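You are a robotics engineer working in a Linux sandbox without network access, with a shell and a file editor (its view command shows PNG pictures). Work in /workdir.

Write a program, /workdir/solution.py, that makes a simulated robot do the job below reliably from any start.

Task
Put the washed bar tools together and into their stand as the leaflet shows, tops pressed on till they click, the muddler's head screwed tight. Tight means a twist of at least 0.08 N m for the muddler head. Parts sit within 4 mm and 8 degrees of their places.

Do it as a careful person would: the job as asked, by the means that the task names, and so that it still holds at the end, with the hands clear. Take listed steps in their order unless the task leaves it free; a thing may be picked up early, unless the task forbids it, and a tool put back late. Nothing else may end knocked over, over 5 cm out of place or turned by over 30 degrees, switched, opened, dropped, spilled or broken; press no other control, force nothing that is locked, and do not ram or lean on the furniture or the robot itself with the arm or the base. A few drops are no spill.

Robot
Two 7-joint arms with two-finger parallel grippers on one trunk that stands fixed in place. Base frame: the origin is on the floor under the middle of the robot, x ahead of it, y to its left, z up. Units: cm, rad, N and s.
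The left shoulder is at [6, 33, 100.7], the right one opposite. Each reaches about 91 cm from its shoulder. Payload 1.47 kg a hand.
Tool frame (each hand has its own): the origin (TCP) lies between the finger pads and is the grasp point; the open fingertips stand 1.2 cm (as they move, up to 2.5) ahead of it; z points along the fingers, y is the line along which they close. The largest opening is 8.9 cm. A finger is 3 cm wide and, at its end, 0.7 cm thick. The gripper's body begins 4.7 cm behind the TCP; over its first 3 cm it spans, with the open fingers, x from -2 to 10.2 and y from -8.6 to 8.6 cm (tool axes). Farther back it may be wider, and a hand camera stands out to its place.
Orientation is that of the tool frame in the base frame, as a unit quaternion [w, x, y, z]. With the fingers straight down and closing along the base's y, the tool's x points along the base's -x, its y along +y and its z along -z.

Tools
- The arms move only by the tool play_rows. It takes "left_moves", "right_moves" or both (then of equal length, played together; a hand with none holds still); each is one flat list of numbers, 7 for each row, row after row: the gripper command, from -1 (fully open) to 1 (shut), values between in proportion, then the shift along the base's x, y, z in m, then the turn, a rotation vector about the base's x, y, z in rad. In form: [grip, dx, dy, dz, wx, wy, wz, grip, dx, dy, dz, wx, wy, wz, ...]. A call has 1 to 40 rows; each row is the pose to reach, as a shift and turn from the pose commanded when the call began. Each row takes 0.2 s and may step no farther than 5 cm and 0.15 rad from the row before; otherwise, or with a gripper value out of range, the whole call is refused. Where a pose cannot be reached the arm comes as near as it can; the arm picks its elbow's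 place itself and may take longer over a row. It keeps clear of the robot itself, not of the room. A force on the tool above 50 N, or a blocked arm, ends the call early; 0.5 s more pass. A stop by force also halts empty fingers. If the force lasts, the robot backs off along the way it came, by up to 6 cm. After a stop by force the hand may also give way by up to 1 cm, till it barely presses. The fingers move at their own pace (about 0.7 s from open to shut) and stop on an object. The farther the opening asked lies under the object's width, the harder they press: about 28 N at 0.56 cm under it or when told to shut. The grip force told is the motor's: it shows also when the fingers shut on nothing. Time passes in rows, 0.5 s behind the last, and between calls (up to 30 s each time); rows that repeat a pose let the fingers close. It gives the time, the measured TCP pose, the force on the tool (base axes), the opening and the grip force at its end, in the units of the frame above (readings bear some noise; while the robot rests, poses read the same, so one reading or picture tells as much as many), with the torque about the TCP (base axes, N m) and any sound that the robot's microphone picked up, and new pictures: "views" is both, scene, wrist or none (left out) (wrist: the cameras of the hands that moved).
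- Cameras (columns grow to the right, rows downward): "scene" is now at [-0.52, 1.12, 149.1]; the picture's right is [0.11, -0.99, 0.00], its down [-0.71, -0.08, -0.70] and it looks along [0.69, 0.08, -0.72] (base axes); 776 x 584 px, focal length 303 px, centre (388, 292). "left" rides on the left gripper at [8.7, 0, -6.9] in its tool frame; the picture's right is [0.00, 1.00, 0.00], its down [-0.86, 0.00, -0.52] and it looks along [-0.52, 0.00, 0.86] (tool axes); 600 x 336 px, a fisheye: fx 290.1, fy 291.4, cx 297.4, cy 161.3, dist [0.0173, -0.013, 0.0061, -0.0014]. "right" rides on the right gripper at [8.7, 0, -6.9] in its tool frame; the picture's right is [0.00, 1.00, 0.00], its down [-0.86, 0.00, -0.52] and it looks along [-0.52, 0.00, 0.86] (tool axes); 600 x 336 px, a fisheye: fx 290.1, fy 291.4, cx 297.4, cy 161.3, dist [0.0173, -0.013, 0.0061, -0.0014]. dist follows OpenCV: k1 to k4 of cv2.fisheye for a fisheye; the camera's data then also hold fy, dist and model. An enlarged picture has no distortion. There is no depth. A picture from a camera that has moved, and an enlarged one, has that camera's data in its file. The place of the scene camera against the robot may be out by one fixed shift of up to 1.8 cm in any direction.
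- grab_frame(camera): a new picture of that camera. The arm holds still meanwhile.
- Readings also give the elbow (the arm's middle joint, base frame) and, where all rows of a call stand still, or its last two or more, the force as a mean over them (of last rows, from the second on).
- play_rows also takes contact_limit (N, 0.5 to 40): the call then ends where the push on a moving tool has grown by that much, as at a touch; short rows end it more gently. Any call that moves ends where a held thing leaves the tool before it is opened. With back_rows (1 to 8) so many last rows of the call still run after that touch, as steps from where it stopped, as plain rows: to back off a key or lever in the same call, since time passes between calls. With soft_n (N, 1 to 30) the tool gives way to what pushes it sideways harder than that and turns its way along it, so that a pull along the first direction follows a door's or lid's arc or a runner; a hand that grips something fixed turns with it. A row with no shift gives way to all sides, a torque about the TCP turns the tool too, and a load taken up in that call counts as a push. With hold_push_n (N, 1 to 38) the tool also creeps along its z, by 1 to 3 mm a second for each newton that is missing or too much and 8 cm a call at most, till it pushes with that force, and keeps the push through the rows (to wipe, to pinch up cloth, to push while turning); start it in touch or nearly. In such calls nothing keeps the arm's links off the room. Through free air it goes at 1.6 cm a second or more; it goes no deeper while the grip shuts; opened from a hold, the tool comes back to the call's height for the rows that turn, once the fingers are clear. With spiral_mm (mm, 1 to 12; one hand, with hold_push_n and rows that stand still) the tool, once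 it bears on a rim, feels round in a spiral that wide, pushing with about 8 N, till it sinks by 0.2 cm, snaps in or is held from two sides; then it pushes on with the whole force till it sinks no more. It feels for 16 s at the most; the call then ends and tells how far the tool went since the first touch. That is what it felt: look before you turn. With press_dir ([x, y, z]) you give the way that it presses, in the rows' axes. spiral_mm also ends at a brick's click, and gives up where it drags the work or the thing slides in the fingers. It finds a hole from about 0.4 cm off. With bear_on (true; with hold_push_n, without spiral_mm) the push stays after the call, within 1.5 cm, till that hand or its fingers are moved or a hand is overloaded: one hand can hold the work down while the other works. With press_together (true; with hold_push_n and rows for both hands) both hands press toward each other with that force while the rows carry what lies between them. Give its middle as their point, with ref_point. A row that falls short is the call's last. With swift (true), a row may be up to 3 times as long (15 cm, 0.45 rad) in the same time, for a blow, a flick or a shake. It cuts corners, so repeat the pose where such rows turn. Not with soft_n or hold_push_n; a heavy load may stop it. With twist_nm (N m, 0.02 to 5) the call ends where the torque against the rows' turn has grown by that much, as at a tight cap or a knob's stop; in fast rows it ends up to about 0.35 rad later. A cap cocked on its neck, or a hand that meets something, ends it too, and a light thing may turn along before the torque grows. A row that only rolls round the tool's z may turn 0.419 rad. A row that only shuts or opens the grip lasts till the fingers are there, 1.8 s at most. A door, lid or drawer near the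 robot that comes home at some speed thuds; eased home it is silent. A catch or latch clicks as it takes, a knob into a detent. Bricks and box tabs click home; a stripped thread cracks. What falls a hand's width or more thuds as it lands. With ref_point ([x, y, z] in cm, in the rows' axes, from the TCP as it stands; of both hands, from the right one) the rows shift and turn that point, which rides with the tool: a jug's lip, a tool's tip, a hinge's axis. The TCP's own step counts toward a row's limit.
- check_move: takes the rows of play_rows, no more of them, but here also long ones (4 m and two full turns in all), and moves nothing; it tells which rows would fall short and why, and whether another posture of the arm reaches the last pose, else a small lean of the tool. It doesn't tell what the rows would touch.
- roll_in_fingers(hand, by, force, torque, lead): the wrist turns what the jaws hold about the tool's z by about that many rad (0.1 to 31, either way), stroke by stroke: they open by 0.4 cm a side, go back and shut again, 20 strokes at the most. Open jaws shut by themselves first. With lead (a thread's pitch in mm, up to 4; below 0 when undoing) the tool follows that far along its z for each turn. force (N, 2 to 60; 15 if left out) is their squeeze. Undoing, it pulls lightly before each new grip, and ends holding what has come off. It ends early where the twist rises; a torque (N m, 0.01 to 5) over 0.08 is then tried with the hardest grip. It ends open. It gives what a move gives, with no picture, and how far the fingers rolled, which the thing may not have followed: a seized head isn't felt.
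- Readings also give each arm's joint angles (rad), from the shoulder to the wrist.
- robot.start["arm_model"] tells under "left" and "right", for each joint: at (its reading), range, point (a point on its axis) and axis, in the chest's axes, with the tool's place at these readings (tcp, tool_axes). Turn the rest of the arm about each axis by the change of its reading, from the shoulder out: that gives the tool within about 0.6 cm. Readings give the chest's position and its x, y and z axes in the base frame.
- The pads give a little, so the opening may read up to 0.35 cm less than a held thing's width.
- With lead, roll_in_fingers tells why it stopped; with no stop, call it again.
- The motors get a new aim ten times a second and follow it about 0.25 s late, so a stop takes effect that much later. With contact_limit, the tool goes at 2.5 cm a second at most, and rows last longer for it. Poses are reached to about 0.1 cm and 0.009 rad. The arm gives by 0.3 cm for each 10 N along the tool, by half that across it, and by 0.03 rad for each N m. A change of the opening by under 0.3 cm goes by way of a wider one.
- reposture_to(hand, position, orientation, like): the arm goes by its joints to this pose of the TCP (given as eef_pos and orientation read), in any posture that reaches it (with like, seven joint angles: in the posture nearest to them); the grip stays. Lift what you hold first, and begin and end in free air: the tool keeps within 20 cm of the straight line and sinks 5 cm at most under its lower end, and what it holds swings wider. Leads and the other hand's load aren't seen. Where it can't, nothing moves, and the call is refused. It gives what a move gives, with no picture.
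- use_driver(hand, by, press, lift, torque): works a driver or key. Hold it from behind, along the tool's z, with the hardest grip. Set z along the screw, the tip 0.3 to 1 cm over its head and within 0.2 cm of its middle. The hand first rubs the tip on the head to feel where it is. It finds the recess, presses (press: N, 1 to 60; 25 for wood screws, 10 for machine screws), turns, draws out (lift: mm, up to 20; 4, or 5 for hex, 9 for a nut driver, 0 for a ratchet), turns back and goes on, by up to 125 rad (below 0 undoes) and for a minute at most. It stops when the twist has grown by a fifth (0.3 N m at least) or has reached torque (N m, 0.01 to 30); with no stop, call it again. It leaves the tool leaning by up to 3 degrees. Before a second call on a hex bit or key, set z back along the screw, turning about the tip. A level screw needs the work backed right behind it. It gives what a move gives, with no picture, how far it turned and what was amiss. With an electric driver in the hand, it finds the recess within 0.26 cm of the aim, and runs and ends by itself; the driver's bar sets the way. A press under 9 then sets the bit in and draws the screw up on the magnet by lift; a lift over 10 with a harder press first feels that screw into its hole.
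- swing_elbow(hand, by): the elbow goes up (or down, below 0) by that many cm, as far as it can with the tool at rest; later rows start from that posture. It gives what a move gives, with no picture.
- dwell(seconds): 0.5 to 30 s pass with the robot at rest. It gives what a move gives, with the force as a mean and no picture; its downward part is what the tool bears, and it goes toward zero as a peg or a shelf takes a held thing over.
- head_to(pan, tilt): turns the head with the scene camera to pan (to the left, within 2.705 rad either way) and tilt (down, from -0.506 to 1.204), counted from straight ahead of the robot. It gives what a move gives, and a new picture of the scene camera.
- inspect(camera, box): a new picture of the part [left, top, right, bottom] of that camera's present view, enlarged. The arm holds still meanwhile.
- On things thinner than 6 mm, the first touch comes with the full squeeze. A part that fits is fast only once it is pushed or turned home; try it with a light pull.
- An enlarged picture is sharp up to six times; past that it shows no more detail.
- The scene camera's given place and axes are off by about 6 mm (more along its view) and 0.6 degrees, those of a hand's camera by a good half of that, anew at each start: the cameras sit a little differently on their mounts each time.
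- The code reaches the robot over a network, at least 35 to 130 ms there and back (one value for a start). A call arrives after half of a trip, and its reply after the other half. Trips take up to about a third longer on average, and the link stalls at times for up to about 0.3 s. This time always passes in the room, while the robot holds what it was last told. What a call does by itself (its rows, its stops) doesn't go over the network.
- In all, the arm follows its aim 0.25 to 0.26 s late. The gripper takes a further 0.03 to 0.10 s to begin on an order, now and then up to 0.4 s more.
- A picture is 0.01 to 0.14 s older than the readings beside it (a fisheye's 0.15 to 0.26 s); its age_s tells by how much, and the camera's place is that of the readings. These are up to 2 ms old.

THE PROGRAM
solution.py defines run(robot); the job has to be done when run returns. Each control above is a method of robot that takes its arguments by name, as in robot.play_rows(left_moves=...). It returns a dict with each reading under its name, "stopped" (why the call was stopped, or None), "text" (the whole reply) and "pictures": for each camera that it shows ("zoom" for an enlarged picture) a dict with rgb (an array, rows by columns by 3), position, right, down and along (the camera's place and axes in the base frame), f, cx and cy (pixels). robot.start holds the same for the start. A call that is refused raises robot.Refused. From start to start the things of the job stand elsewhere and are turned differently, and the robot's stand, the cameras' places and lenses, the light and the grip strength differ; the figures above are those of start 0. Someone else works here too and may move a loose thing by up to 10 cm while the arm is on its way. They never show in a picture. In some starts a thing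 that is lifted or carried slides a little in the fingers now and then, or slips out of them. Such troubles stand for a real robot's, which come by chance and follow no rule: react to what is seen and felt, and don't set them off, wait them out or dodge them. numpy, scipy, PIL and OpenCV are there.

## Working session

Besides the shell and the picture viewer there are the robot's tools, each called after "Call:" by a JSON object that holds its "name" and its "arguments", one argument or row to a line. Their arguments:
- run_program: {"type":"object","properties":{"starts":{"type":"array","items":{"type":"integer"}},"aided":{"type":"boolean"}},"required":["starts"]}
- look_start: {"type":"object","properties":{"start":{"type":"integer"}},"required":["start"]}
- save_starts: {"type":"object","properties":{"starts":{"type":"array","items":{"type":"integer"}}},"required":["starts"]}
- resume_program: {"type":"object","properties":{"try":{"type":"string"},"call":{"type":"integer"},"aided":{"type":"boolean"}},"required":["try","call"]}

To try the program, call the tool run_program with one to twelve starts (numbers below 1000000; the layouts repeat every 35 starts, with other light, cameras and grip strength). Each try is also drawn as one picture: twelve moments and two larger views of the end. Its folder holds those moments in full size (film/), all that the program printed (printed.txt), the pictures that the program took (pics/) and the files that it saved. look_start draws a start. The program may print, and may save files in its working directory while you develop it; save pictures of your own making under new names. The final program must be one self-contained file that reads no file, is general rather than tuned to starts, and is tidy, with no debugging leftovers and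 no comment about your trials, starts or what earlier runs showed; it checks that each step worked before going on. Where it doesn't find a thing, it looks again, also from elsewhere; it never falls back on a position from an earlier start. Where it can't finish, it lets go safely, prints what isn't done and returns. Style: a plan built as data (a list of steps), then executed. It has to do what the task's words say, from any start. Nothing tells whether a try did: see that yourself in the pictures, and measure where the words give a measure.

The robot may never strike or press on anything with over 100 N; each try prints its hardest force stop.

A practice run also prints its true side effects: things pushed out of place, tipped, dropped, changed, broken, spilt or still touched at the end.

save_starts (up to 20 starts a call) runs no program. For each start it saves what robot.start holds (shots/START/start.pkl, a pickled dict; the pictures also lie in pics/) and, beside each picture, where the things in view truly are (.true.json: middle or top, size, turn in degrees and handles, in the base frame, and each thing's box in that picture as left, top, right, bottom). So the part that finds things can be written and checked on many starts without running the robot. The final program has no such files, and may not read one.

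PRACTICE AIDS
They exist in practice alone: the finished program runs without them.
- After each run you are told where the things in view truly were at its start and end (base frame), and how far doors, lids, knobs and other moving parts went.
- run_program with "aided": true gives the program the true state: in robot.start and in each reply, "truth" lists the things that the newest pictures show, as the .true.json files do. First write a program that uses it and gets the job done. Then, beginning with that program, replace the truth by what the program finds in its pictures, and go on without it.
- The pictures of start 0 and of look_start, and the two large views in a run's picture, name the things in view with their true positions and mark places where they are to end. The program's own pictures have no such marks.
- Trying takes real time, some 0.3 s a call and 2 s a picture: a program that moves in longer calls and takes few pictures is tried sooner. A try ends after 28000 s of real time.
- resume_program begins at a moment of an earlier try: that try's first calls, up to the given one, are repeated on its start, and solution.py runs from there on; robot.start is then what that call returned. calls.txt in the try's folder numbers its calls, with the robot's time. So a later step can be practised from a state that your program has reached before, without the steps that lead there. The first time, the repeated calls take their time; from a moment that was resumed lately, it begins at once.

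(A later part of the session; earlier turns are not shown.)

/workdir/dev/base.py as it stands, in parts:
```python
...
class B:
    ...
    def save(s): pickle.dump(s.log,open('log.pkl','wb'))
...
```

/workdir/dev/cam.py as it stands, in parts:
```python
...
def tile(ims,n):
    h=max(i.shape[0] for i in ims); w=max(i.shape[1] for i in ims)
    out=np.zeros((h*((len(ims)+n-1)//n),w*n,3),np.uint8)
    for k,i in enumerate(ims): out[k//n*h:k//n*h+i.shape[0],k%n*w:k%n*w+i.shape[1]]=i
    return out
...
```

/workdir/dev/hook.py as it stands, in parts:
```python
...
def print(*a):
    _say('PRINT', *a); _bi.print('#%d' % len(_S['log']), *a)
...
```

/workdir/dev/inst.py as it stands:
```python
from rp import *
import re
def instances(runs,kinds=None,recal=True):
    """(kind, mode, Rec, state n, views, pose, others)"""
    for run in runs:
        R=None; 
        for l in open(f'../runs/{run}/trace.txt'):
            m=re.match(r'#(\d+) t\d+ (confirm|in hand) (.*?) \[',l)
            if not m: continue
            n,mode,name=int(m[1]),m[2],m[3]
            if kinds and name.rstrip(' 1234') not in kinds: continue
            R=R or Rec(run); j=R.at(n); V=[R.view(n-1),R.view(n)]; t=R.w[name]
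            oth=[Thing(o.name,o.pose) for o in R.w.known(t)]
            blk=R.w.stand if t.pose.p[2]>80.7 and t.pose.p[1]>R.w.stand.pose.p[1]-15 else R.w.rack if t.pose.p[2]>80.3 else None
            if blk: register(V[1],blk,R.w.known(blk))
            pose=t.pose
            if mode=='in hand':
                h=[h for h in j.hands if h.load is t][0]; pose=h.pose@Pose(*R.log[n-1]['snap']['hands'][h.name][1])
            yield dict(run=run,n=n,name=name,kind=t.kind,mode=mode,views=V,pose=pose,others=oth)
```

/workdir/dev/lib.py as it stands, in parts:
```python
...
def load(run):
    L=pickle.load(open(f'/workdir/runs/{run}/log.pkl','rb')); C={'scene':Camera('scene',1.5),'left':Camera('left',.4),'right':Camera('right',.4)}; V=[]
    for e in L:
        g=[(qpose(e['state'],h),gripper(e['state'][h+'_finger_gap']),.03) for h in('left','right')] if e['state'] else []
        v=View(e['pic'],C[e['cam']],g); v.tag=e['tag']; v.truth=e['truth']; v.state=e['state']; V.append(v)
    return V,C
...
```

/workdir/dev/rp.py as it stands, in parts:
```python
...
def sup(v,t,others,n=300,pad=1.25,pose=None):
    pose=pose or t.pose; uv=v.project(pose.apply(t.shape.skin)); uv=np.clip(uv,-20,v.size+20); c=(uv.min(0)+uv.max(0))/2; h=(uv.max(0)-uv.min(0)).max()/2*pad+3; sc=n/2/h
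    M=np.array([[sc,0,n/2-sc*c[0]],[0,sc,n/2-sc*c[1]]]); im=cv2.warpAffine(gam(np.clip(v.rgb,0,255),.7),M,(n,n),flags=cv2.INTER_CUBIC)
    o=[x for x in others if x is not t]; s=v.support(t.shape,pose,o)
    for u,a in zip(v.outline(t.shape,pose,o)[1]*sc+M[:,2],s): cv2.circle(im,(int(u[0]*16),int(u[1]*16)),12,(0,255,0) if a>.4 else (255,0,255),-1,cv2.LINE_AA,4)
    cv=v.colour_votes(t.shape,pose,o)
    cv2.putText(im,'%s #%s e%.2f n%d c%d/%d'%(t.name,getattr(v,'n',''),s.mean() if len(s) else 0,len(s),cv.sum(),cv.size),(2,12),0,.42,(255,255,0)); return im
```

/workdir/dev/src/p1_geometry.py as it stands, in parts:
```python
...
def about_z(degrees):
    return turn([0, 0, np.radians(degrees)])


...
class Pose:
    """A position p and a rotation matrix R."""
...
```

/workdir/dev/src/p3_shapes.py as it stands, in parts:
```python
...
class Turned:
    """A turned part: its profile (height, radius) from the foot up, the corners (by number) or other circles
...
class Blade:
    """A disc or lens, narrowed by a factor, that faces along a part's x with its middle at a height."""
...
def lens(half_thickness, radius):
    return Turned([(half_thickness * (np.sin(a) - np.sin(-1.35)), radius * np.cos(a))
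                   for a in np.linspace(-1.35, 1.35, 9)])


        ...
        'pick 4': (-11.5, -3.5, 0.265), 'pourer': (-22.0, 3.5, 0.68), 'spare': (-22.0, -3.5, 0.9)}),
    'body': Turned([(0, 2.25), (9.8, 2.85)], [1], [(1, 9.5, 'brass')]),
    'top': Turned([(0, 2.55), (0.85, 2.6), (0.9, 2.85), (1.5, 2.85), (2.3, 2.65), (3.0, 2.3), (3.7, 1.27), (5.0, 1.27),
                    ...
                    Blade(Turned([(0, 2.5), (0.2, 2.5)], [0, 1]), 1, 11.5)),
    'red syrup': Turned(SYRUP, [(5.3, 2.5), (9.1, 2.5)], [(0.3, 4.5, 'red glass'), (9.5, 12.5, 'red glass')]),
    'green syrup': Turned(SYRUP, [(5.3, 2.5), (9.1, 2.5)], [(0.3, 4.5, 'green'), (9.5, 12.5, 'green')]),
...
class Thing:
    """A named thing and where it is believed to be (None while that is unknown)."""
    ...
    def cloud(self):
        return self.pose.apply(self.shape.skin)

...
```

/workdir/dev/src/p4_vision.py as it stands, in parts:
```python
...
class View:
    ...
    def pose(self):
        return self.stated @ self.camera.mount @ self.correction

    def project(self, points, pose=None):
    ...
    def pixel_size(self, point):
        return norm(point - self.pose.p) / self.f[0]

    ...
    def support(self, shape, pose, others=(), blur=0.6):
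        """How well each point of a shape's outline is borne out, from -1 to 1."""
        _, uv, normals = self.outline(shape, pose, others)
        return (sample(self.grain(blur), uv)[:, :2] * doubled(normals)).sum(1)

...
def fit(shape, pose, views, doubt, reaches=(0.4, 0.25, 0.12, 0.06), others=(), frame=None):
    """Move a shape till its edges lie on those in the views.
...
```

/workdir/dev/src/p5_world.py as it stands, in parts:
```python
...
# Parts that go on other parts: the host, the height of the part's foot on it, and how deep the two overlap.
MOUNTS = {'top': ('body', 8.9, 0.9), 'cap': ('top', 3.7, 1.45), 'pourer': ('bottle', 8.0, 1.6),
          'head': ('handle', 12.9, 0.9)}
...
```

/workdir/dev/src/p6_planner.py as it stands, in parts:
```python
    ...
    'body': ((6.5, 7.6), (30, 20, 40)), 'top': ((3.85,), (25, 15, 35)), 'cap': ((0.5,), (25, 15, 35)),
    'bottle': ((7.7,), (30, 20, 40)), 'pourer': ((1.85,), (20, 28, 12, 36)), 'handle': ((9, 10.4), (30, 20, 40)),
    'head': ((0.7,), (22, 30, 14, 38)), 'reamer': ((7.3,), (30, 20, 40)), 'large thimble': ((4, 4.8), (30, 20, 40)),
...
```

View /workdir/start0/pics/000_scene.png

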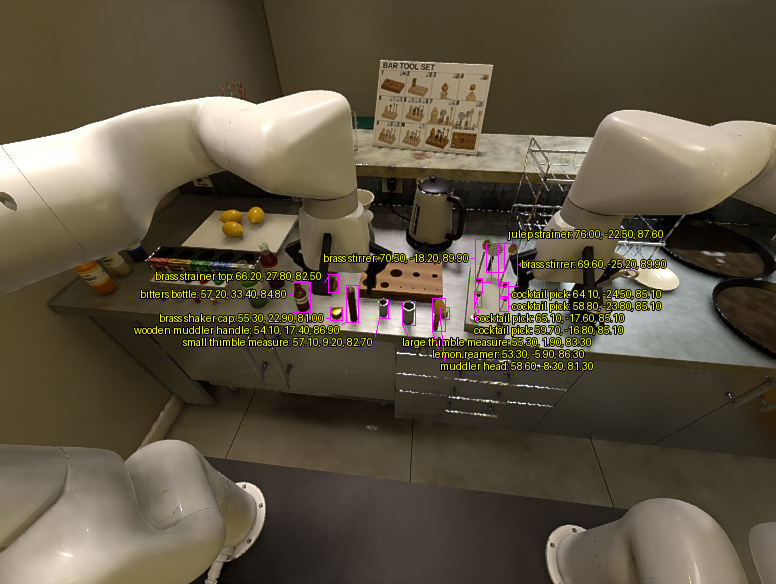

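```bash
cd /workdir; for s in 3 6 7 8; do head -1 runs/012_start$s/printed.txt; done; f=$(grep -l "screwing" runs/012_*/trace.txt); echo $f; sed -n '28,200p' $f | cut -c1-260
```

```text
#0 ('bottle', 'pourer')
#0 ('large thimble', 'pick 1', 'pick 2')
#0 ('body', 'top', 'cap')
#0 ('reamer', 'handle', 'head')
runs/012_start8/trace.txt
      cup 2 [72.27 -65.96 80.00] tilt 0.0 yaw 0 (160s)
#51 t61 transfer reamer right p30 h29 r1.6 o5.0 -> right p30 h22 r1.6 o4.4 (0s)
#59 t98 confirm reamer [44.94 -11.46 80.00] tilt 0.0 yaw 0 score 0.58 TRUE d[ 0.04 -0.06  0.  ] yaw 64.0 {'tilt': 0} stand [61.21  1.8 ] (4s)
#63 t104 close_on reamer gap 3.33 of 3.24 F[ 0.2 -0.6 -0.7] (1s)
#73 t114 in hand reamer [61.19 -10.37 85.01] tilt 0.5 yaw -7 moved [-0.07  0.08  0.1 ] score 0.58 n7 TRUE d[0.05 0.01 0.11] yaw 57.0 {'tilt': 1}
#79 t124    play_rows right {'contact_limit': 3} [] stopped in row 26 (right hand): the force on the tool changed by as much as was asked; the [60.92, -10.54, 90.96] F [-0.3, 0.2, -0.1] T [0.01, -0.01, -0.03] g 3.33
#79 t124 lower reamer True short 0.21 off [0.03 0.04] (8s)
#84 t127 confirm reamer [61.27 -10.35 80.69] tilt 0.4 yaw -7 score 0.48 TRUE d[ 0.1  -0.08 -0.11] yaw 57.0 {'tilt': 0} stand [61.18  1.78] (4s)
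#88 t133 transfer handle left p30 h-32 r1.6 o4.0 -> left p30 h-64 r1.6 o4.0 (0s)
#96 t144 confirm handle [46.29 7.34 80.00] tilt 0.0 yaw 0 score 0.84 TRUE d[-0.11 -0.06  0.  ] yaw -35.0 {'tilt': 0} stand [61.18  1.78] (4s)
#100 t149 close_on handle gap 2.20 of 2.20 F[-0.5 -0.1  0.6] (1s)
#108 t158 in hand handle [61.26 -4.62 84.90] tilt 0.2 yaw -32 moved [ 0.05  0.02 -0.05] score 0.69 n7 TRUE d[-0.06 -0.04 -0.1 ] yaw -68.0 {'tilt': 1}
#114 t168    play_rows left {'contact_limit': 3} [] stopped in row 26 (left hand): the force on the tool changed by as much as was asked; the  [61.04, -4.26, 92.76] F [0.2, -0.1, -0.2] T [0.01, 0.0, -0.01] g 2.2
#114 t168 lower handle True short 0.06 off [0.03 0.07] (8s)
#119 t171 confirm handle [61.25 -4.57 80.69] tilt 0.2 yaw -32 score 0.83 TRUE d[-0.06  0.01 -0.11] yaw -68.0 {'tilt': 0} stand [61.16  1.78] (4s)
#123 t177 transfer head left p14 h93 r0.6 o4.5 -> left p14 h-34 r1.6 o4.5 (1s)
#131 t188 confirm head [62.64 35.43 80.00] tilt 0.0 yaw 0 score 0.45 TRUE d[ 0.14 -0.07 -0.02] yaw 23.0 {'tilt': 0} stand [61.16  1.78] (4s)
#134 t192 close_on head gap 2.67 of 2.70 F[-0.4 -0.1 -0.4] (2s)
#144 t204 in hand head [61.15 -4.63 95.22] tilt 1.3 yaw -127 moved [-0.09 -0.06 -0.25] score 0.51 n7 TRUE d[-0.13 -0.05 -0.3 ] yaw 259.0 {'tilt': 0}
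#149 t211    play_rows left {'contact_limit': 3} [] stopped in row 13 (left hand): the force on the tool changed by as much as was asked; the  [61.53, -4.76, 97.2] F [-0.3, -1.1, 0.7] T [-0.01, 0.01, -0.02] g 2.67
#149 t211 lower head True short -0.12 off [ 0.01 -0.03] (6s)
#154 t214 confirm head [61.28 -4.78 93.59] tilt 6.5 yaw -127 score 0.57 TRUE d[-0.13  0.01 -0.14] yaw 259.0 {'tilt': 0} stand [61.13  1.81] (5s)
#158 t220 screwing left p88 h0 r1.1 o3.4 arc 0 | right p15 h25 r1.1 o4.5 arc 90 (1s)
#162 t232 PRINT head: no longer in place: handle
#166 t243 identify missing ['handle'] (1s)
#180 t259 identify missing ['handle'] (3s)
#194 t278 identify missing [] (3s)
#194 t278 screwing left p88 h0 r1.0 o3.4 arc 0 | right p15 h25 r1.1 o4.5 arc 90 (1s)
#198 t292 PRINT head: no longer in place: handle
#202 t302 identify missing ['handle'] (1s)
#216 t319 identify missing ['handle'] (3s)
#230 t340 identify missing [] (3s)
#230 t340 screwing left p88 h0 r1.0 o3.4 arc 0 | right p15 h25 r1.1 o4.5 arc 90 (1s)
#234 t354 PRINT head: no longer in place: handle
#238 t363 identify missing ['handle'] (2s)
#252 t379 identify missing ['handle'] (3s)
#266 t399 identify missing [] (3s)
#266 t399 screwing left p82 h0 r1.0 o3.4 arc 0 | right p15 h25 r1.1 o4.5 arc 90 (2s)
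#274 t413 confirm handle [61.42 -4.80 80.00] tilt 0.0 yaw 0 score 0.55 TRUE d[ 0.12 -0.1  -0.8 ] yaw -67.0 {'tilt': 0} stand [61.17  1.68] (4s)
#277 t418 close_on handle gap 2.15 of 2.20 F[0.3 3.9 1.5] (2s)
#285 t428 confirm head [61.47 -4.79 93.59] tilt 4.9 yaw -127 score 0.58 TRUE d[-0.03  0.05 -0.24] yaw 259.0 {'tilt': 1} stand [61.17  1.68] (5s)
#288 t432 close_on head gap 2.79 of 2.70 F[ 1.1 -1.8  1.3] (2s)
#289 t435    play_rows right {'twist_nm': 0.15} []  [62.03, -4.7, 97.16] F [-2.1, -2.7, 2.8] T [0.05, 0.0, 0.01] g 2.77
#292 t440 close_on head gap 2.81 of 2.70 F[ 1.7 -2.1  1.1] (2s)
#293 t444    play_rows right {'twist_nm': 0.15} []  [62.04, -4.67, 97.09] F [-2.1, -2.2, 0.5] T [0.23, -0.01, 0.02] g 2.76
#296 t449 close_on head gap 2.81 of 2.70 F[ 1.  -1.7  1.9] (2s)
#297 t452    play_rows right {'twist_nm': 0.15} []  [62.01, -4.64, 97.19] F [-4.4, -1.8, 3.3] T [0.05, 0.11, 0.02] g 2.76
#300 t458 close_on head gap 2.82 of 2.70 F[ 1.2 -2.7  1.9] (2s)
#301 t461    play_rows right {'twist_nm': 0.15} []  [62.06, -4.73, 97.2] F [-2.3, -1.9, 3.1] T [0.03, 0.0, 0.02] g 2.76
#304 t466 close_on head gap 2.80 of 2.70 F[ 1.  -0.8 -0.2] (2s)
#305 t470    play_rows right {'twist_nm': 0.15} []  [62.02, -4.75, 97.09] F [-1.6, -1.9, 0.5] T [0.15, -0.09, 0.03] g 2.75
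#308 t475 close_on head gap 2.78 of 2.70 F[ 1.8 -1.7  1. ] (2s)
#309 t478    play_rows right {'twist_nm': 0.15} []  [62.1, -4.79, 97.23] F [-1.4, -3.8, 3.5] T [-0.04, 0.03, 0.05] g 2.72
#312 t484 close_on head gap 2.82 of 2.70 F[ 0.5 -2.1  1. ] (2s)
#313 t487    play_rows right {'twist_nm': 0.15} []  [62.03, -4.69, 97.15] F [-3.5, -2.5, 2.6] T [0.0, 0.01, -0.02] g 2.73
#316 t494 close_on head gap 2.75 of 2.70 F[ 1.8 -1.2  2.7] (2s)
#317 t497    play_rows right {'twist_nm': 0.15} []  [62.06, -4.78, 97.12] F [-2.2, -2.3, 2.7] T [-0.02, -0.01, 0.0] g 2.7
#320 t502 close_on head gap 2.80 of 2.70 F[ 1.  -1.4  0.9] (2s)
#321 t506    play_rows right {'twist_nm': 0.15} []  [61.97, -4.72, 97.05] F [-0.8, -2.3, 1.2] T [0.07, -0.01, 0.01] g 2.79
#324 t511 close_on head gap 2.77 of 2.70 F[ 1.6 -1.5  2. ] (2s)
#325 t514    play_rows right {'twist_nm': 0.15} []  [62.03, -4.82, 97.1] F [-0.3, -2.1, 1.8] T [-0.04, 0.04, 0.02] g 2.71
#328 t520 close_on head gap 2.80 of 2.70 F[ 0.7 -2.1  1.4] (2s)
#329 t523    play_rows right {'twist_nm': 0.15} []  [62.02, -4.78, 97.11] F [-0.8, -3.4, 3.4] T [-0.01, -0.01, 0.03] g 2.77
#332 t528 close_on head gap 2.75 of 2.70 F[ 1.  -1.5  0.6] (2s)
#333 t532    play_rows right {'twist_nm': 0.15} [] stopped in row 13 (right hand): the torque grew by the amount asked; the commanded pose is [61.95, -4.76, 97.08] F [-0.4, -1.3, 0.1] T [0.01, 0.01, 0.04] g 2.71
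#347 t554 PRINT all done
#347 t554 real time 1019 s
```

```bash
cd /workdir; python3 - <<'E'
import pickle
d=pickle.load(open('runs/012_start8/log.pkl','rb'))
for i,e in enumerate(d['log'][331:347],332):
    r=e['reply']; print(i,e['name'],r.get('t'),r.get('right_torque'),r.get('left_torque'),r.get('right_wrist_force'),r.get('right_orientation'),r.get('right_finger_gap'),[l for l in r['text'].splitlines() if 'heard' in l])
print(d['log'][332]['reply']['text'][:600])
E
ls runs/012_start8; tail -5 runs/012_start8/calls.txt | cut -c1-200; cat runs/012_start8/printed.txt
```

```text
332 play_rows 528.1 [0.0, 0.04, 0.0] [-0.04, -0.15, 0.07] [1.0, -1.5, 0.6] [-0.001, 0.895, 0.425, 0.137] 2.75 []
333 play_rows 531.7 [0.01, 0.01, 0.04] [-0.11, -0.02, 0.0] [-0.4, -1.3, 0.1] [0.096, 0.934, -0.33, 0.097] 2.71 []
334 play_rows 532.6 [0.03, 0.04, 0.14] [-0.08, 0.02, -0.11] [-0.8, -1.5, 1.5] [0.098, 0.926, -0.354, 0.093] 2.71 []
335 play_rows 533.6 [0.01, -0.03, 0.13] [-0.08, 0.09, -0.14] [0.3, -1.4, -0.1] [0.099, 0.917, -0.376, 0.091] 2.71 []
336 play_rows 534.8 [0.16, 0.03, 0.12] [-0.08, 0.04, -0.12] [-0.4, -0.1, 1.7] [0.101, 0.906, -0.402, 0.088] 2.71 []
337 play_rows 535.7 [0.16, 0.02, 0.3] [-0.04, 0.04, -0.21] [-0.9, 0.8, -0.3] [0.102, 0.896, -0.424, 0.085] 2.71 []
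338 play_rows 536.7 [0.02, 0.0, 0.02] [0.02, -0.05, 0.01] [0.2, 0.5, 0.2] [0.104, 0.894, -0.427, 0.086] 4.49 []
339 play_rows 540.0 [0.05, -0.02, -0.02] [0.01, 0.04, 0.0] [-0.2, -0.4, -0.1] [0.002, 0.896, 0.424, 0.133] 4.49 []
340 play_rows 544.2 [0.03, -0.01, -0.01] [0.01, 0.01, -0.01] [-0.5, -0.3, 0.8] [-0.023, 0.962, 0.085, 0.258] 4.49 []
341 reposture_to 545.0 [-0.02, -0.01, 0.01] [-0.01, 0.0, -0.04] [0.7, 0.2, 0.1] [-0.023, 0.962, 0.085, 0.258] 4.49 []
342 play_rows 546.0 [0.03, -0.02, -0.02] [0.01, 0.0, -0.03] [0.0, 0.0, -1.0] [-0.023, 0.962, 0.085, 0.257] 4.49 []
343 play_rows 546.9 [0.02, 0.03, 0.01] [0.01, -0.02, 0.03] [-0.8, 0.9, 0.3] [-0.023, 0.962, 0.085, 0.257] 4.49 []
344 play_rows 552.0 [-0.02, 0.03, -0.04] [-0.02, 0.03, -0.03] [0.3, 0.1, 1.3] [-0.023, 0.962, 0.085, 0.257] 4.49 []
345 reposture_to 553.6 [-0.02, 0.0, -0.01] [0.03, 0.02, 0.03] [-0.2, 0.9, 0.9] [-0.022, 0.962, 0.085, 0.258] 4.49 []
346 inspect None None None None None None []
347 inspect None None None None None None []
t: 531.7
left_eef_pos: [60.06, -4.72, 87.01]
left_orientation: [0.005, 0.756, 0.004, 0.655]
left_wrist_force: [-0.3, 2.3, -0.4]
left_torque: [-0.11, -0.02, 0.0]
left_finger_gap: 2.15
left_grip_force: 28.0
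left_joint angles: [0.098, 0.817, 0.841, 2.026, -2.438, 1.44, 2.407]
left_elbow: [29.14, 26.64, 118.09]
right_eef_pos: [61.95, -4.76, 97.08]
right_orientation: [0.096, 0.934, -0.33, 0.097]
right_wrist_force: [-0.4, -1.3, 0.1]
right_torque: [0.01, 0.01, 0.04]
right_finger_gap: 2.71
right_grip_force: 28.1
right_joint angles: [0.541, 0.581, 0.038, 1.243, -0.297, 1.361, 1.321]
right_elbow: [23.39
calls.txt
film
film.png
log.pkl
pics
printed.txt
solution.py
trace.txt
343 546.9 s play_rows
344 552.0 s play_rows
345 553.6 s reposture_to
346 553.6 s inspect
347 553.7 s inspect
#0 ('reamer', 'handle', 'head')
#162 head: no longer in place: handle
#198 head: no longer in place: handle
#234 head: no longer in place: handle
#347 all done
```

```bash
cd /workdir/dev && python3 - <<'E'
import re
def sub(f,a,b,n=1):
    s=open(f).read(); assert s.count(a)>=1,(f,a); assert n!=1 or s.count(a)==1,(f,a,s.count(a)); open(f,'w').write(s.replace(a,b))
f='src/p3_shapes.py'
s=open(f).read()
a=s.index("    'body': Turned("); b=s.index("    'red syrup': Turned")
s=s[:a]+'''    'body': Turned([(0, 2.27), (9.8, 2.83)], [1], [(1, 9.5, 'brass')]),
    'top': Turned([(0, 2.36), (0.65, 2.4), (0.7, 2.8), (1.5, 2.85), (2.3, 2.65), (3.0, 2.35), (3.7, 1.27),
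                   (4.95, 1.27), (5.1, 1.12)], [8], [(1, 5.2, 'brass')]),
    'cap': Turned([(0, 1.57), (2.0, 1.57), (2.1, 1.44)], [2], [(0.3, 2.2, 'brass')]),
    'bottle': Turned([(0, 1.9), (5.7, 1.9), (6.8, 1.68), (7.85, 1.05), (9.6, 1.05)], [1, 4, (3.3, 1.9), (9.6, 0.66)],
                     [(0.3, 3.1, 'red glass'), (3.5, 5.5, 'cream'), (5.9, 9.5, 'red glass')]),
    'pourer': Turned([(0, 0.43), (0.2, 0.55), (1.3, 0.55), (1.3, 1.02), (2.3, 1.02), (2.3, 0.38), (4.5, 0.2)], [4, 6],
                     [(1.4, 4.6, 'steel')]),
    'handle': Turned([(0, 1.1), (12.33, 1.1), (12.43, 1.05), (12.43, 0.38), (13.7, 0.38), (13.8, 0.31)], [2, 5],
                     [(0.5, 12, 'dark wood')]),
    'head': Turned([(0, 1.35), (2.4, 1.35), (2.55, 1.2)], [1], [(0.3, 2.7, 'white')]),
    'reamer': Turned([(0, 0.83), (8, 0.83), (8, 1.62), (9.2, 1.62), (11.3, 1.05), (12.6, 0.2)], [],
                     [(0.5, 7.5, 'wood'), (8.2, 12.4, 'yellow')]),
    'large thimble': Turned([(0, 1.7), (6.6, 1.7)], [1], [(0.5, 6.5, 'steel')]),
    'small thimble': Turned([(0, 1.3), (5.4, 1.3)], [1], [(0.5, 5.3, 'steel')]),
    'pick': Turned([(0, 0.1), (0.5, 0.17), (7.65, 0.17), (7.65, 0.59), (8.65, 0.59), (9, 0.24)], [4, 5],
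                   [(7.9, 9.1, 'red')]),
    'stirrer': Turned([(0, 0.4), (4.1, 0.4), (4.5, 0.27), (15.2, 0.27)], [], [(0.5, 18.5, 'brass')],
                      Blade(lens(0.25, 1.8), 0.6, 16.9)),
    'julep': Turned([(0, 0.42), (0.15, 0.57), (8.4, 0.57), (9, 0.35)], [], [(0.5, 8.5, 'black')],
                    Blade(Turned([(0, 2.48), (0.2, 2.48)], [0, 1]), 1, 11.5)),
'''+s[b:]
open(f,'w').write(s)
sub('src/p5_world.py',"'pourer': ('bottle', 8.0, 1.6)","'pourer': ('bottle', 8.3, 1.3)")
sub('src/p6_planner.py',"'pourer': ((1.85,)","'pourer': ((1.55,)")
E
cat > /tmp/ev.py <<'E'
from inst import *
import glob
runs=[f'012_start{s}' for s in (0,3,6,7,8)]
ims=[]
for I in instances(runs,{'head','reamer','pourer','top','cap'}):
    t=Thing(I['name'],I['pose']); 
    if t.kind=='pourer': t.pose=t.pose+[0,0,.3]
    for v in I['views']: ims.append(sup(v,t,I['others'],n=200))
save(tile(ims,8))
E
cp /tmp/ev.py e10.py; OMP_NUM_THREADS=1 python3 e10.py
```

```text
(no output)
```

View /tmp/a.png

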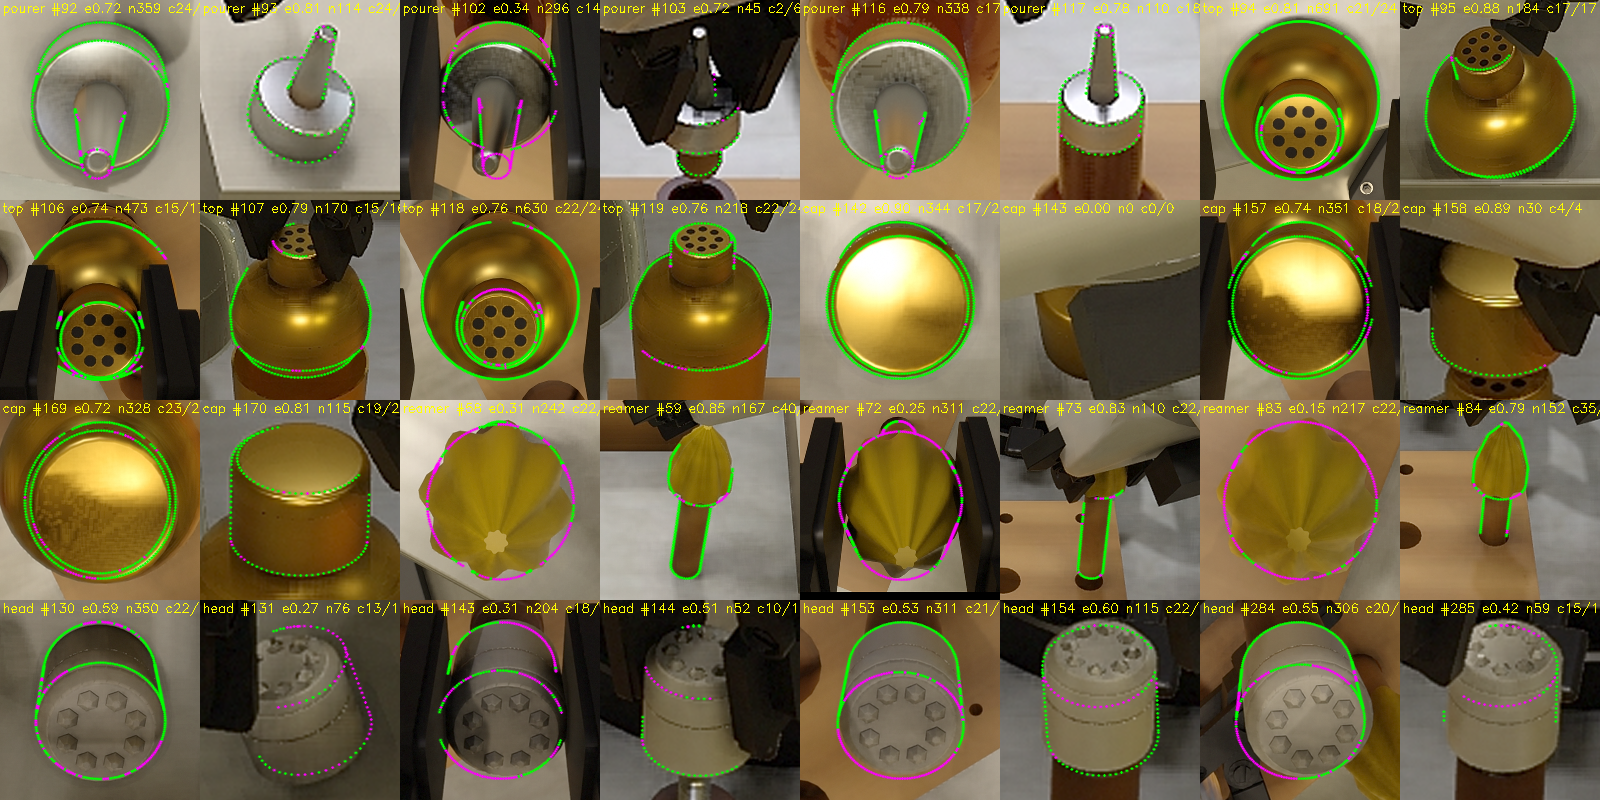

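```bash
cd /workdir/dev && cat f1.py; cat > e10.py <<'E'
from inst import *
ims=[]
for I in instances(['012_start8'],{'head'}):
    t=Thing(I['name'],I['pose']); 
    for v in I['views']:
        uv=v.project(t.cloud()); c=(uv.min(0)+uv.max(0))/2; h=(uv.max(0)-uv.min(0)).max()/2*1.25+3; n=400; sc=n/2/h
        M=np.array([[sc,0,n/2-sc*c[0]],[0,sc,n/2-sc*c[1]]]); ims.append(cv2.warpAffine(gam(np.clip(v.rgb,0,255),.7),M,(n,n),flags=cv2.INTER_CUBIC))
save(tile(ims,4))
E
OMP_NUM_THREADS=1 python3 e10.py
```

```text
from inst import *
RUNS=[f'012_start{s}' for s in(0,3,6,7,8)]
M={
'pick':(dict(r0=.08,z1=.5,r1=.16,zb=7.7,rb=.58,zc=8.5,rt=.25),lambda p:Turned([(0,p.r0),(p.z1,p.r1),(p.zb,p.r1),(p.zb,p.rb),(p.zc,p.rb),(9,p.rt)],[4,5])),
'stirrer':(dict(r0=.33,r1=.4,z1=4.1,z2=4.5,r2=.28,t=.3,h=1.8,nw=.6),lambda p:Turned([(0,p.r0),(.2,p.r1),(p.z1,p.r1),(p.z2,p.r2),(15.2,p.r2)],[],[],Blade(lens(p.t,p.h),p.nw,18.7-p.h))),
'julep':(dict(r0=.4,z0=.3,r1=.57,z1=8.5,r2=.4,t=.2,h=2.5),lambda p:Turned([(0,p.r0),(p.z0,p.r1),(p.z1,p.r1),(9,p.r2)],[],[],Blade(Turned([(0,p.h),(p.t,p.h)],[0,1]),1,14-p.h))),
'pourer':(dict(z0=.2,r0=.35,z1=.7,r1=.55,rc=1.02,zc=2.6,rs=.38,zt=4.9,rt=.2),lambda p:Turned([(p.z0,p.r0),(p.z1,p.r1),(1.6,p.r1),(1.6,p.rc),(p.zc,p.rc),(p.zc,p.rs),(p.zt,p.rt)],[4,6])),
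'head':(dict(r0=1.35,r=1.35,z=2.4,zt=2.55,rt=1.2),lambda p:Turned([(0,p.r0),(.15,p.r),(p.z,p.r),(p.zt,p.rt)],[2])),
'cap':(dict(r=1.6,z=2.,rt=1.5),lambda p:Turned([(0,p.r),(p.z,p.r),(2.1,p.rt)],[2])),
'top':(dict(r0=2.55,z1=.9,r1=2.85,r2=2.85,r3=2.65,r4=2.3,z5=3.7,r5=1.27,z6=5.,r7=1.17),lambda p:Turned([(0,p.r0),(p.z1,p.r0),(p.z1,p.r1),(1.5,p.r2),(2.3,p.r3),(3,p.r4),(p.z5,p.r5),(p.z6,p.r5),(5.1,p.r7)],[8])),
'body':(dict(r0=2.25,r1=2.4,r2=2.6,r3=2.85),lambda p:Turned([(0,p.r0),(2,p.r1),(5.5,p.r2),(9.8,p.r3)],[3])),
'reamer':(dict(r0=.83,z1=8.,r1=1.62,r2=1.62,r3=1.35,r4=.95,r5=.2),lambda p:Turned([(0,p.r0),(p.z1,p.r0),(p.z1,p.r1),(9.2,p.r2),(10.3,p.r3),(11.5,p.r4),(12.6,p.r5)],[])),
'bottle':(dict(r0=1.9,z1=5.7,r2=1.6,z3=7.6,r3=1.05,rm=.72),lambda p:Turned([(0,p.r0),(p.z1,p.r0),(6.8,p.r2),(p.z3,p.r3),(9.6,p.r3)],[1,4,(3.3,p.r0),(9.6,p.rm)])),
'handle':(dict(r0=1.1,z1=12.4,r1=1.05,rs=.39),lambda p:Turned([(0,p.r0),(p.z1-.1,p.r0),(p.z1,p.r1),(p.z1,p.rs),(13.8,p.rs)],[2,4])),
}
from types import SimpleNamespace as NS
def posefit(sh,I,multi):
    p=I['pose0']; on=p.p[2]<80.3; hand=I['mode']=='in hand'
    d=(1,1,0,0,0,0) if on else (.1,.1,.02,.05,.05,.3*bool(sh.blade))
    fr=Pose(p.apply((sh.length*.6 if hand else 1.6)*UP)); st=[I['pose']]
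    if multi and not on and not hand and sh.r[2]<.6: st+=[Pose(p.p,about_z(p.yaw)).turned(turn(about_z(a)@[.055,0,0]),fr.p) for a in range(0,360,60)]
    I['pose']=max((fit(sh,q,I['views'],d,(.2,.1,.05) if multi else (.06,),I['others'],fr) for q in st),key=lambda f:f.score).pose
def score(sh,II): return np.mean([(lambda s:s.sum()/(len(s)+10))(v.support(sh,I['pose'],I['others'])) for I in II for v in I['views']])
if __name__=='__main__':
  ims=[]
  for kind in sys.argv[1].split(','):
    II=list(instances(RUNS,[kind]))[:7]; P,make=M[kind]; P=dict(P)
    for I in II:
        if I['mode']=='confirm' and 80.6<I['pose'].p[2]<80.9 and I['pose'].p[2]>80.65: I['pose']=I['pose'].at_height(80.8)
        I['pose0']=I['pose']
    for rnd,step in enumerate((.08,.05,.03,.015)):
        sh=make(NS(**P))
        for I in II: posefit(sh,I,rnd<2)
        best=score(sh,II)
        if not rnd: print(kind,len(II),'start %.3f'%best)
        for k in P:
            for sg in(1,-1):
                moved=False
                for _ in range(6):
                    Q=dict(P); Q[k]+=sg*step*(2 if k[0]=='z' else 1)
                    if Q[k]<0.01: break
                    s=score(make(NS(**Q)),II)
                    if s<=best+1e-4: break
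                    P,best,moved=Q,s,True
                if moved: break
    sh=make(NS(**P)); print('   %.3f'%best,{k:round(v,2) for k,v in P.items()},[round(I['pose'].p[2]-I['pose0'].p[2],2) for I in II],flush=True)
    for I in II[:2]:
        t=Thing(I['name'],I['pose']); t.shape=sh
        ims+=[sup(v,t,I['others'],300,1.1) for v in I['views']]
  save(tile(ims,4),sys.argv[2])
```

View /tmp/a.png

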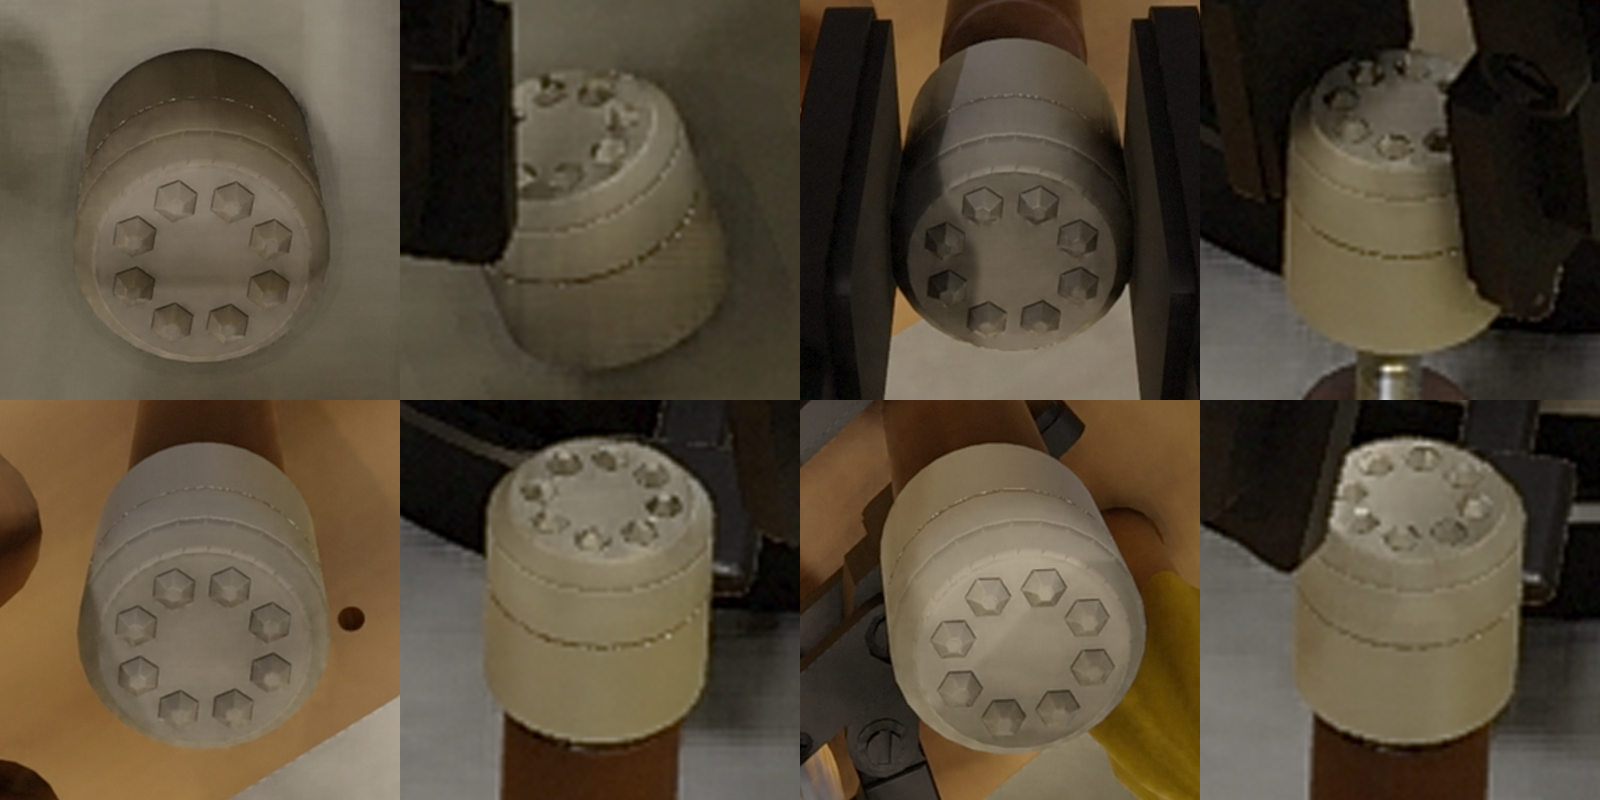

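```bash
cd /workdir/dev && python3 - <<'E'
s=open('f1.py').read()
import re
s=re.sub(r"'head':\(dict.*\n","'head':(dict(r=1.35,z=2.05,zt=2.35,rt=1.13,zs=1.35),lambda p:Turned([(0,p.r),(p.z,p.r),(p.zt,p.rt)],[1,2,(p.zs,p.r)])),\n",s)
s=s.replace("I['pose0']=I['pose']","I['pose0']=I['pose']=Pose(I['pose'].p,about_z(I['pose'].yaw)) if kind=='head' else I['pose']").replace("(.1,.1,.02,.05,.05,","(.1,.1,.1,.02,.02,").replace("II[:2]","II[:4]")
open('f1.py','w').write(s)
E
OMP_NUM_THREADS=1 python3 f1.py head /tmp/a.png
```

```text
head 4 start 0.411
   0.569 {'r': 1.34, 'z': 2.44, 'zt': 2.29, 'rt': 1.1, 'zs': 1.57} [np.float64(0.0), np.float64(-0.13), np.float64(0.0), np.float64(0.07)]
```

View /tmp/a.png

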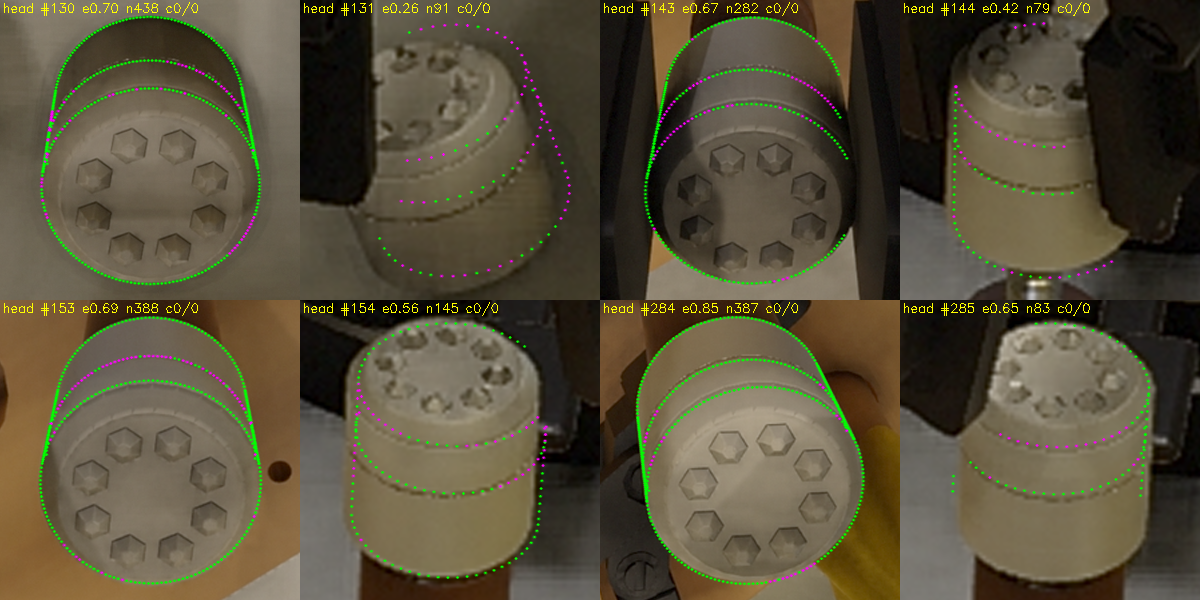

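```bash
cd /workdir/dev && sed -i "s/dict(r=1.35,z=2.05,zt=2.35,rt=1.13,zs=1.35)/dict(r=1.35,z=2.3,zt=2.6,rt=1.12,zs=1.5)/" f1.py && OMP_NUM_THREADS=1 python3 f1.py head /tmp/a.png
```

```text
head 4 start 0.587
   0.582 {'r': 1.35, 'z': 2.3, 'zt': 2.6, 'rt': 1.12, 'zs': 1.5} [np.float64(0.0), np.float64(0.08), np.float64(0.15), np.float64(0.15)]
```

View /tmp/a.png

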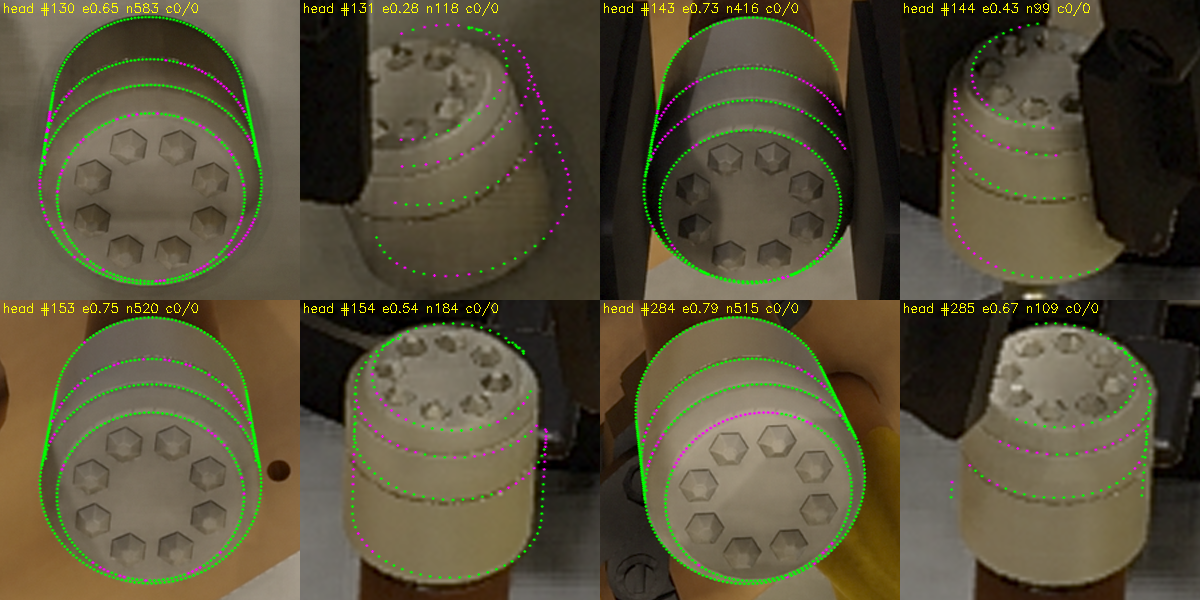

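```bash
cd /workdir/dev && cat > e10.py <<'E'
from inst import *
for I in instances(['012_start8'],{'reamer'}):
    t=Thing(I['name'],I['pose']); 
    for v in I['views']:
        px=v.pixel_size(t.pose.p)
        p=fit(t.shape,t.pose,[v],(1,1,0,0,0,0),(.3,.2,.15,.1),I['others']).pose
        print(v.n,'px %.3f'%px,np.round(p.p-t.pose.p,2),[[round(float(v.support(t.shape,p+d,I['others'],max(.6,round(b/px))).mean()),2) for d in([0,0,0],[.3,0,0],[0,.6,0],[1.5,1.5,0])] for b in (0,.04,.07,.1)])
E
OMP_NUM_THREADS=1 python3 e10.py
```

```text
58 px 0.020 [-0.    0.01  0.  ] [[0.3, 0.08, 0.07, -0.03], [0.41, 0.14, 0.09, -0.04], [0.48, 0.2, 0.1, -0.06], [0.5, 0.26, 0.11, -0.07]]
59 px 0.051 [-0.01 -0.    0.  ] [[0.85, 0.73, 0.06, 0.11], [0.85, 0.74, 0.06, 0.14], [0.85, 0.74, 0.06, 0.14], [0.83, 0.76, 0.06, 0.13]]
72 px 0.020 [0.01 0.03 0.  ] [[0.27, 0.31, 0.15, -0.05], [0.37, 0.37, 0.15, -0.04], [0.46, 0.46, 0.17, -0.05], [0.49, 0.49, 0.18, -0.05]]
73 px 0.055 [-0.07  0.05  0.  ] [[0.82, 0.77, 0.02, 0.3], [0.8, 0.77, 0.03, 0.28], [0.8, 0.77, 0.03, 0.28], [0.74, 0.75, 0.03, 0.23]]
83 px 0.020 [ 0.04 -0.07  0.  ] [[0.22, 0.11, 0.07, -0.04], [0.27, 0.15, 0.09, -0.04], [0.31, 0.17, 0.1, -0.05], [0.32, 0.18, 0.1, -0.05]]
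84 px 0.057 [-0.02  0.05  0.  ] [[0.82, 0.74, 0.04, 0.13], [0.81, 0.78, 0.05, 0.13], [0.81, 0.78, 0.05, 0.13], [0.79, 0.79, 0.06, 0.09]]
```

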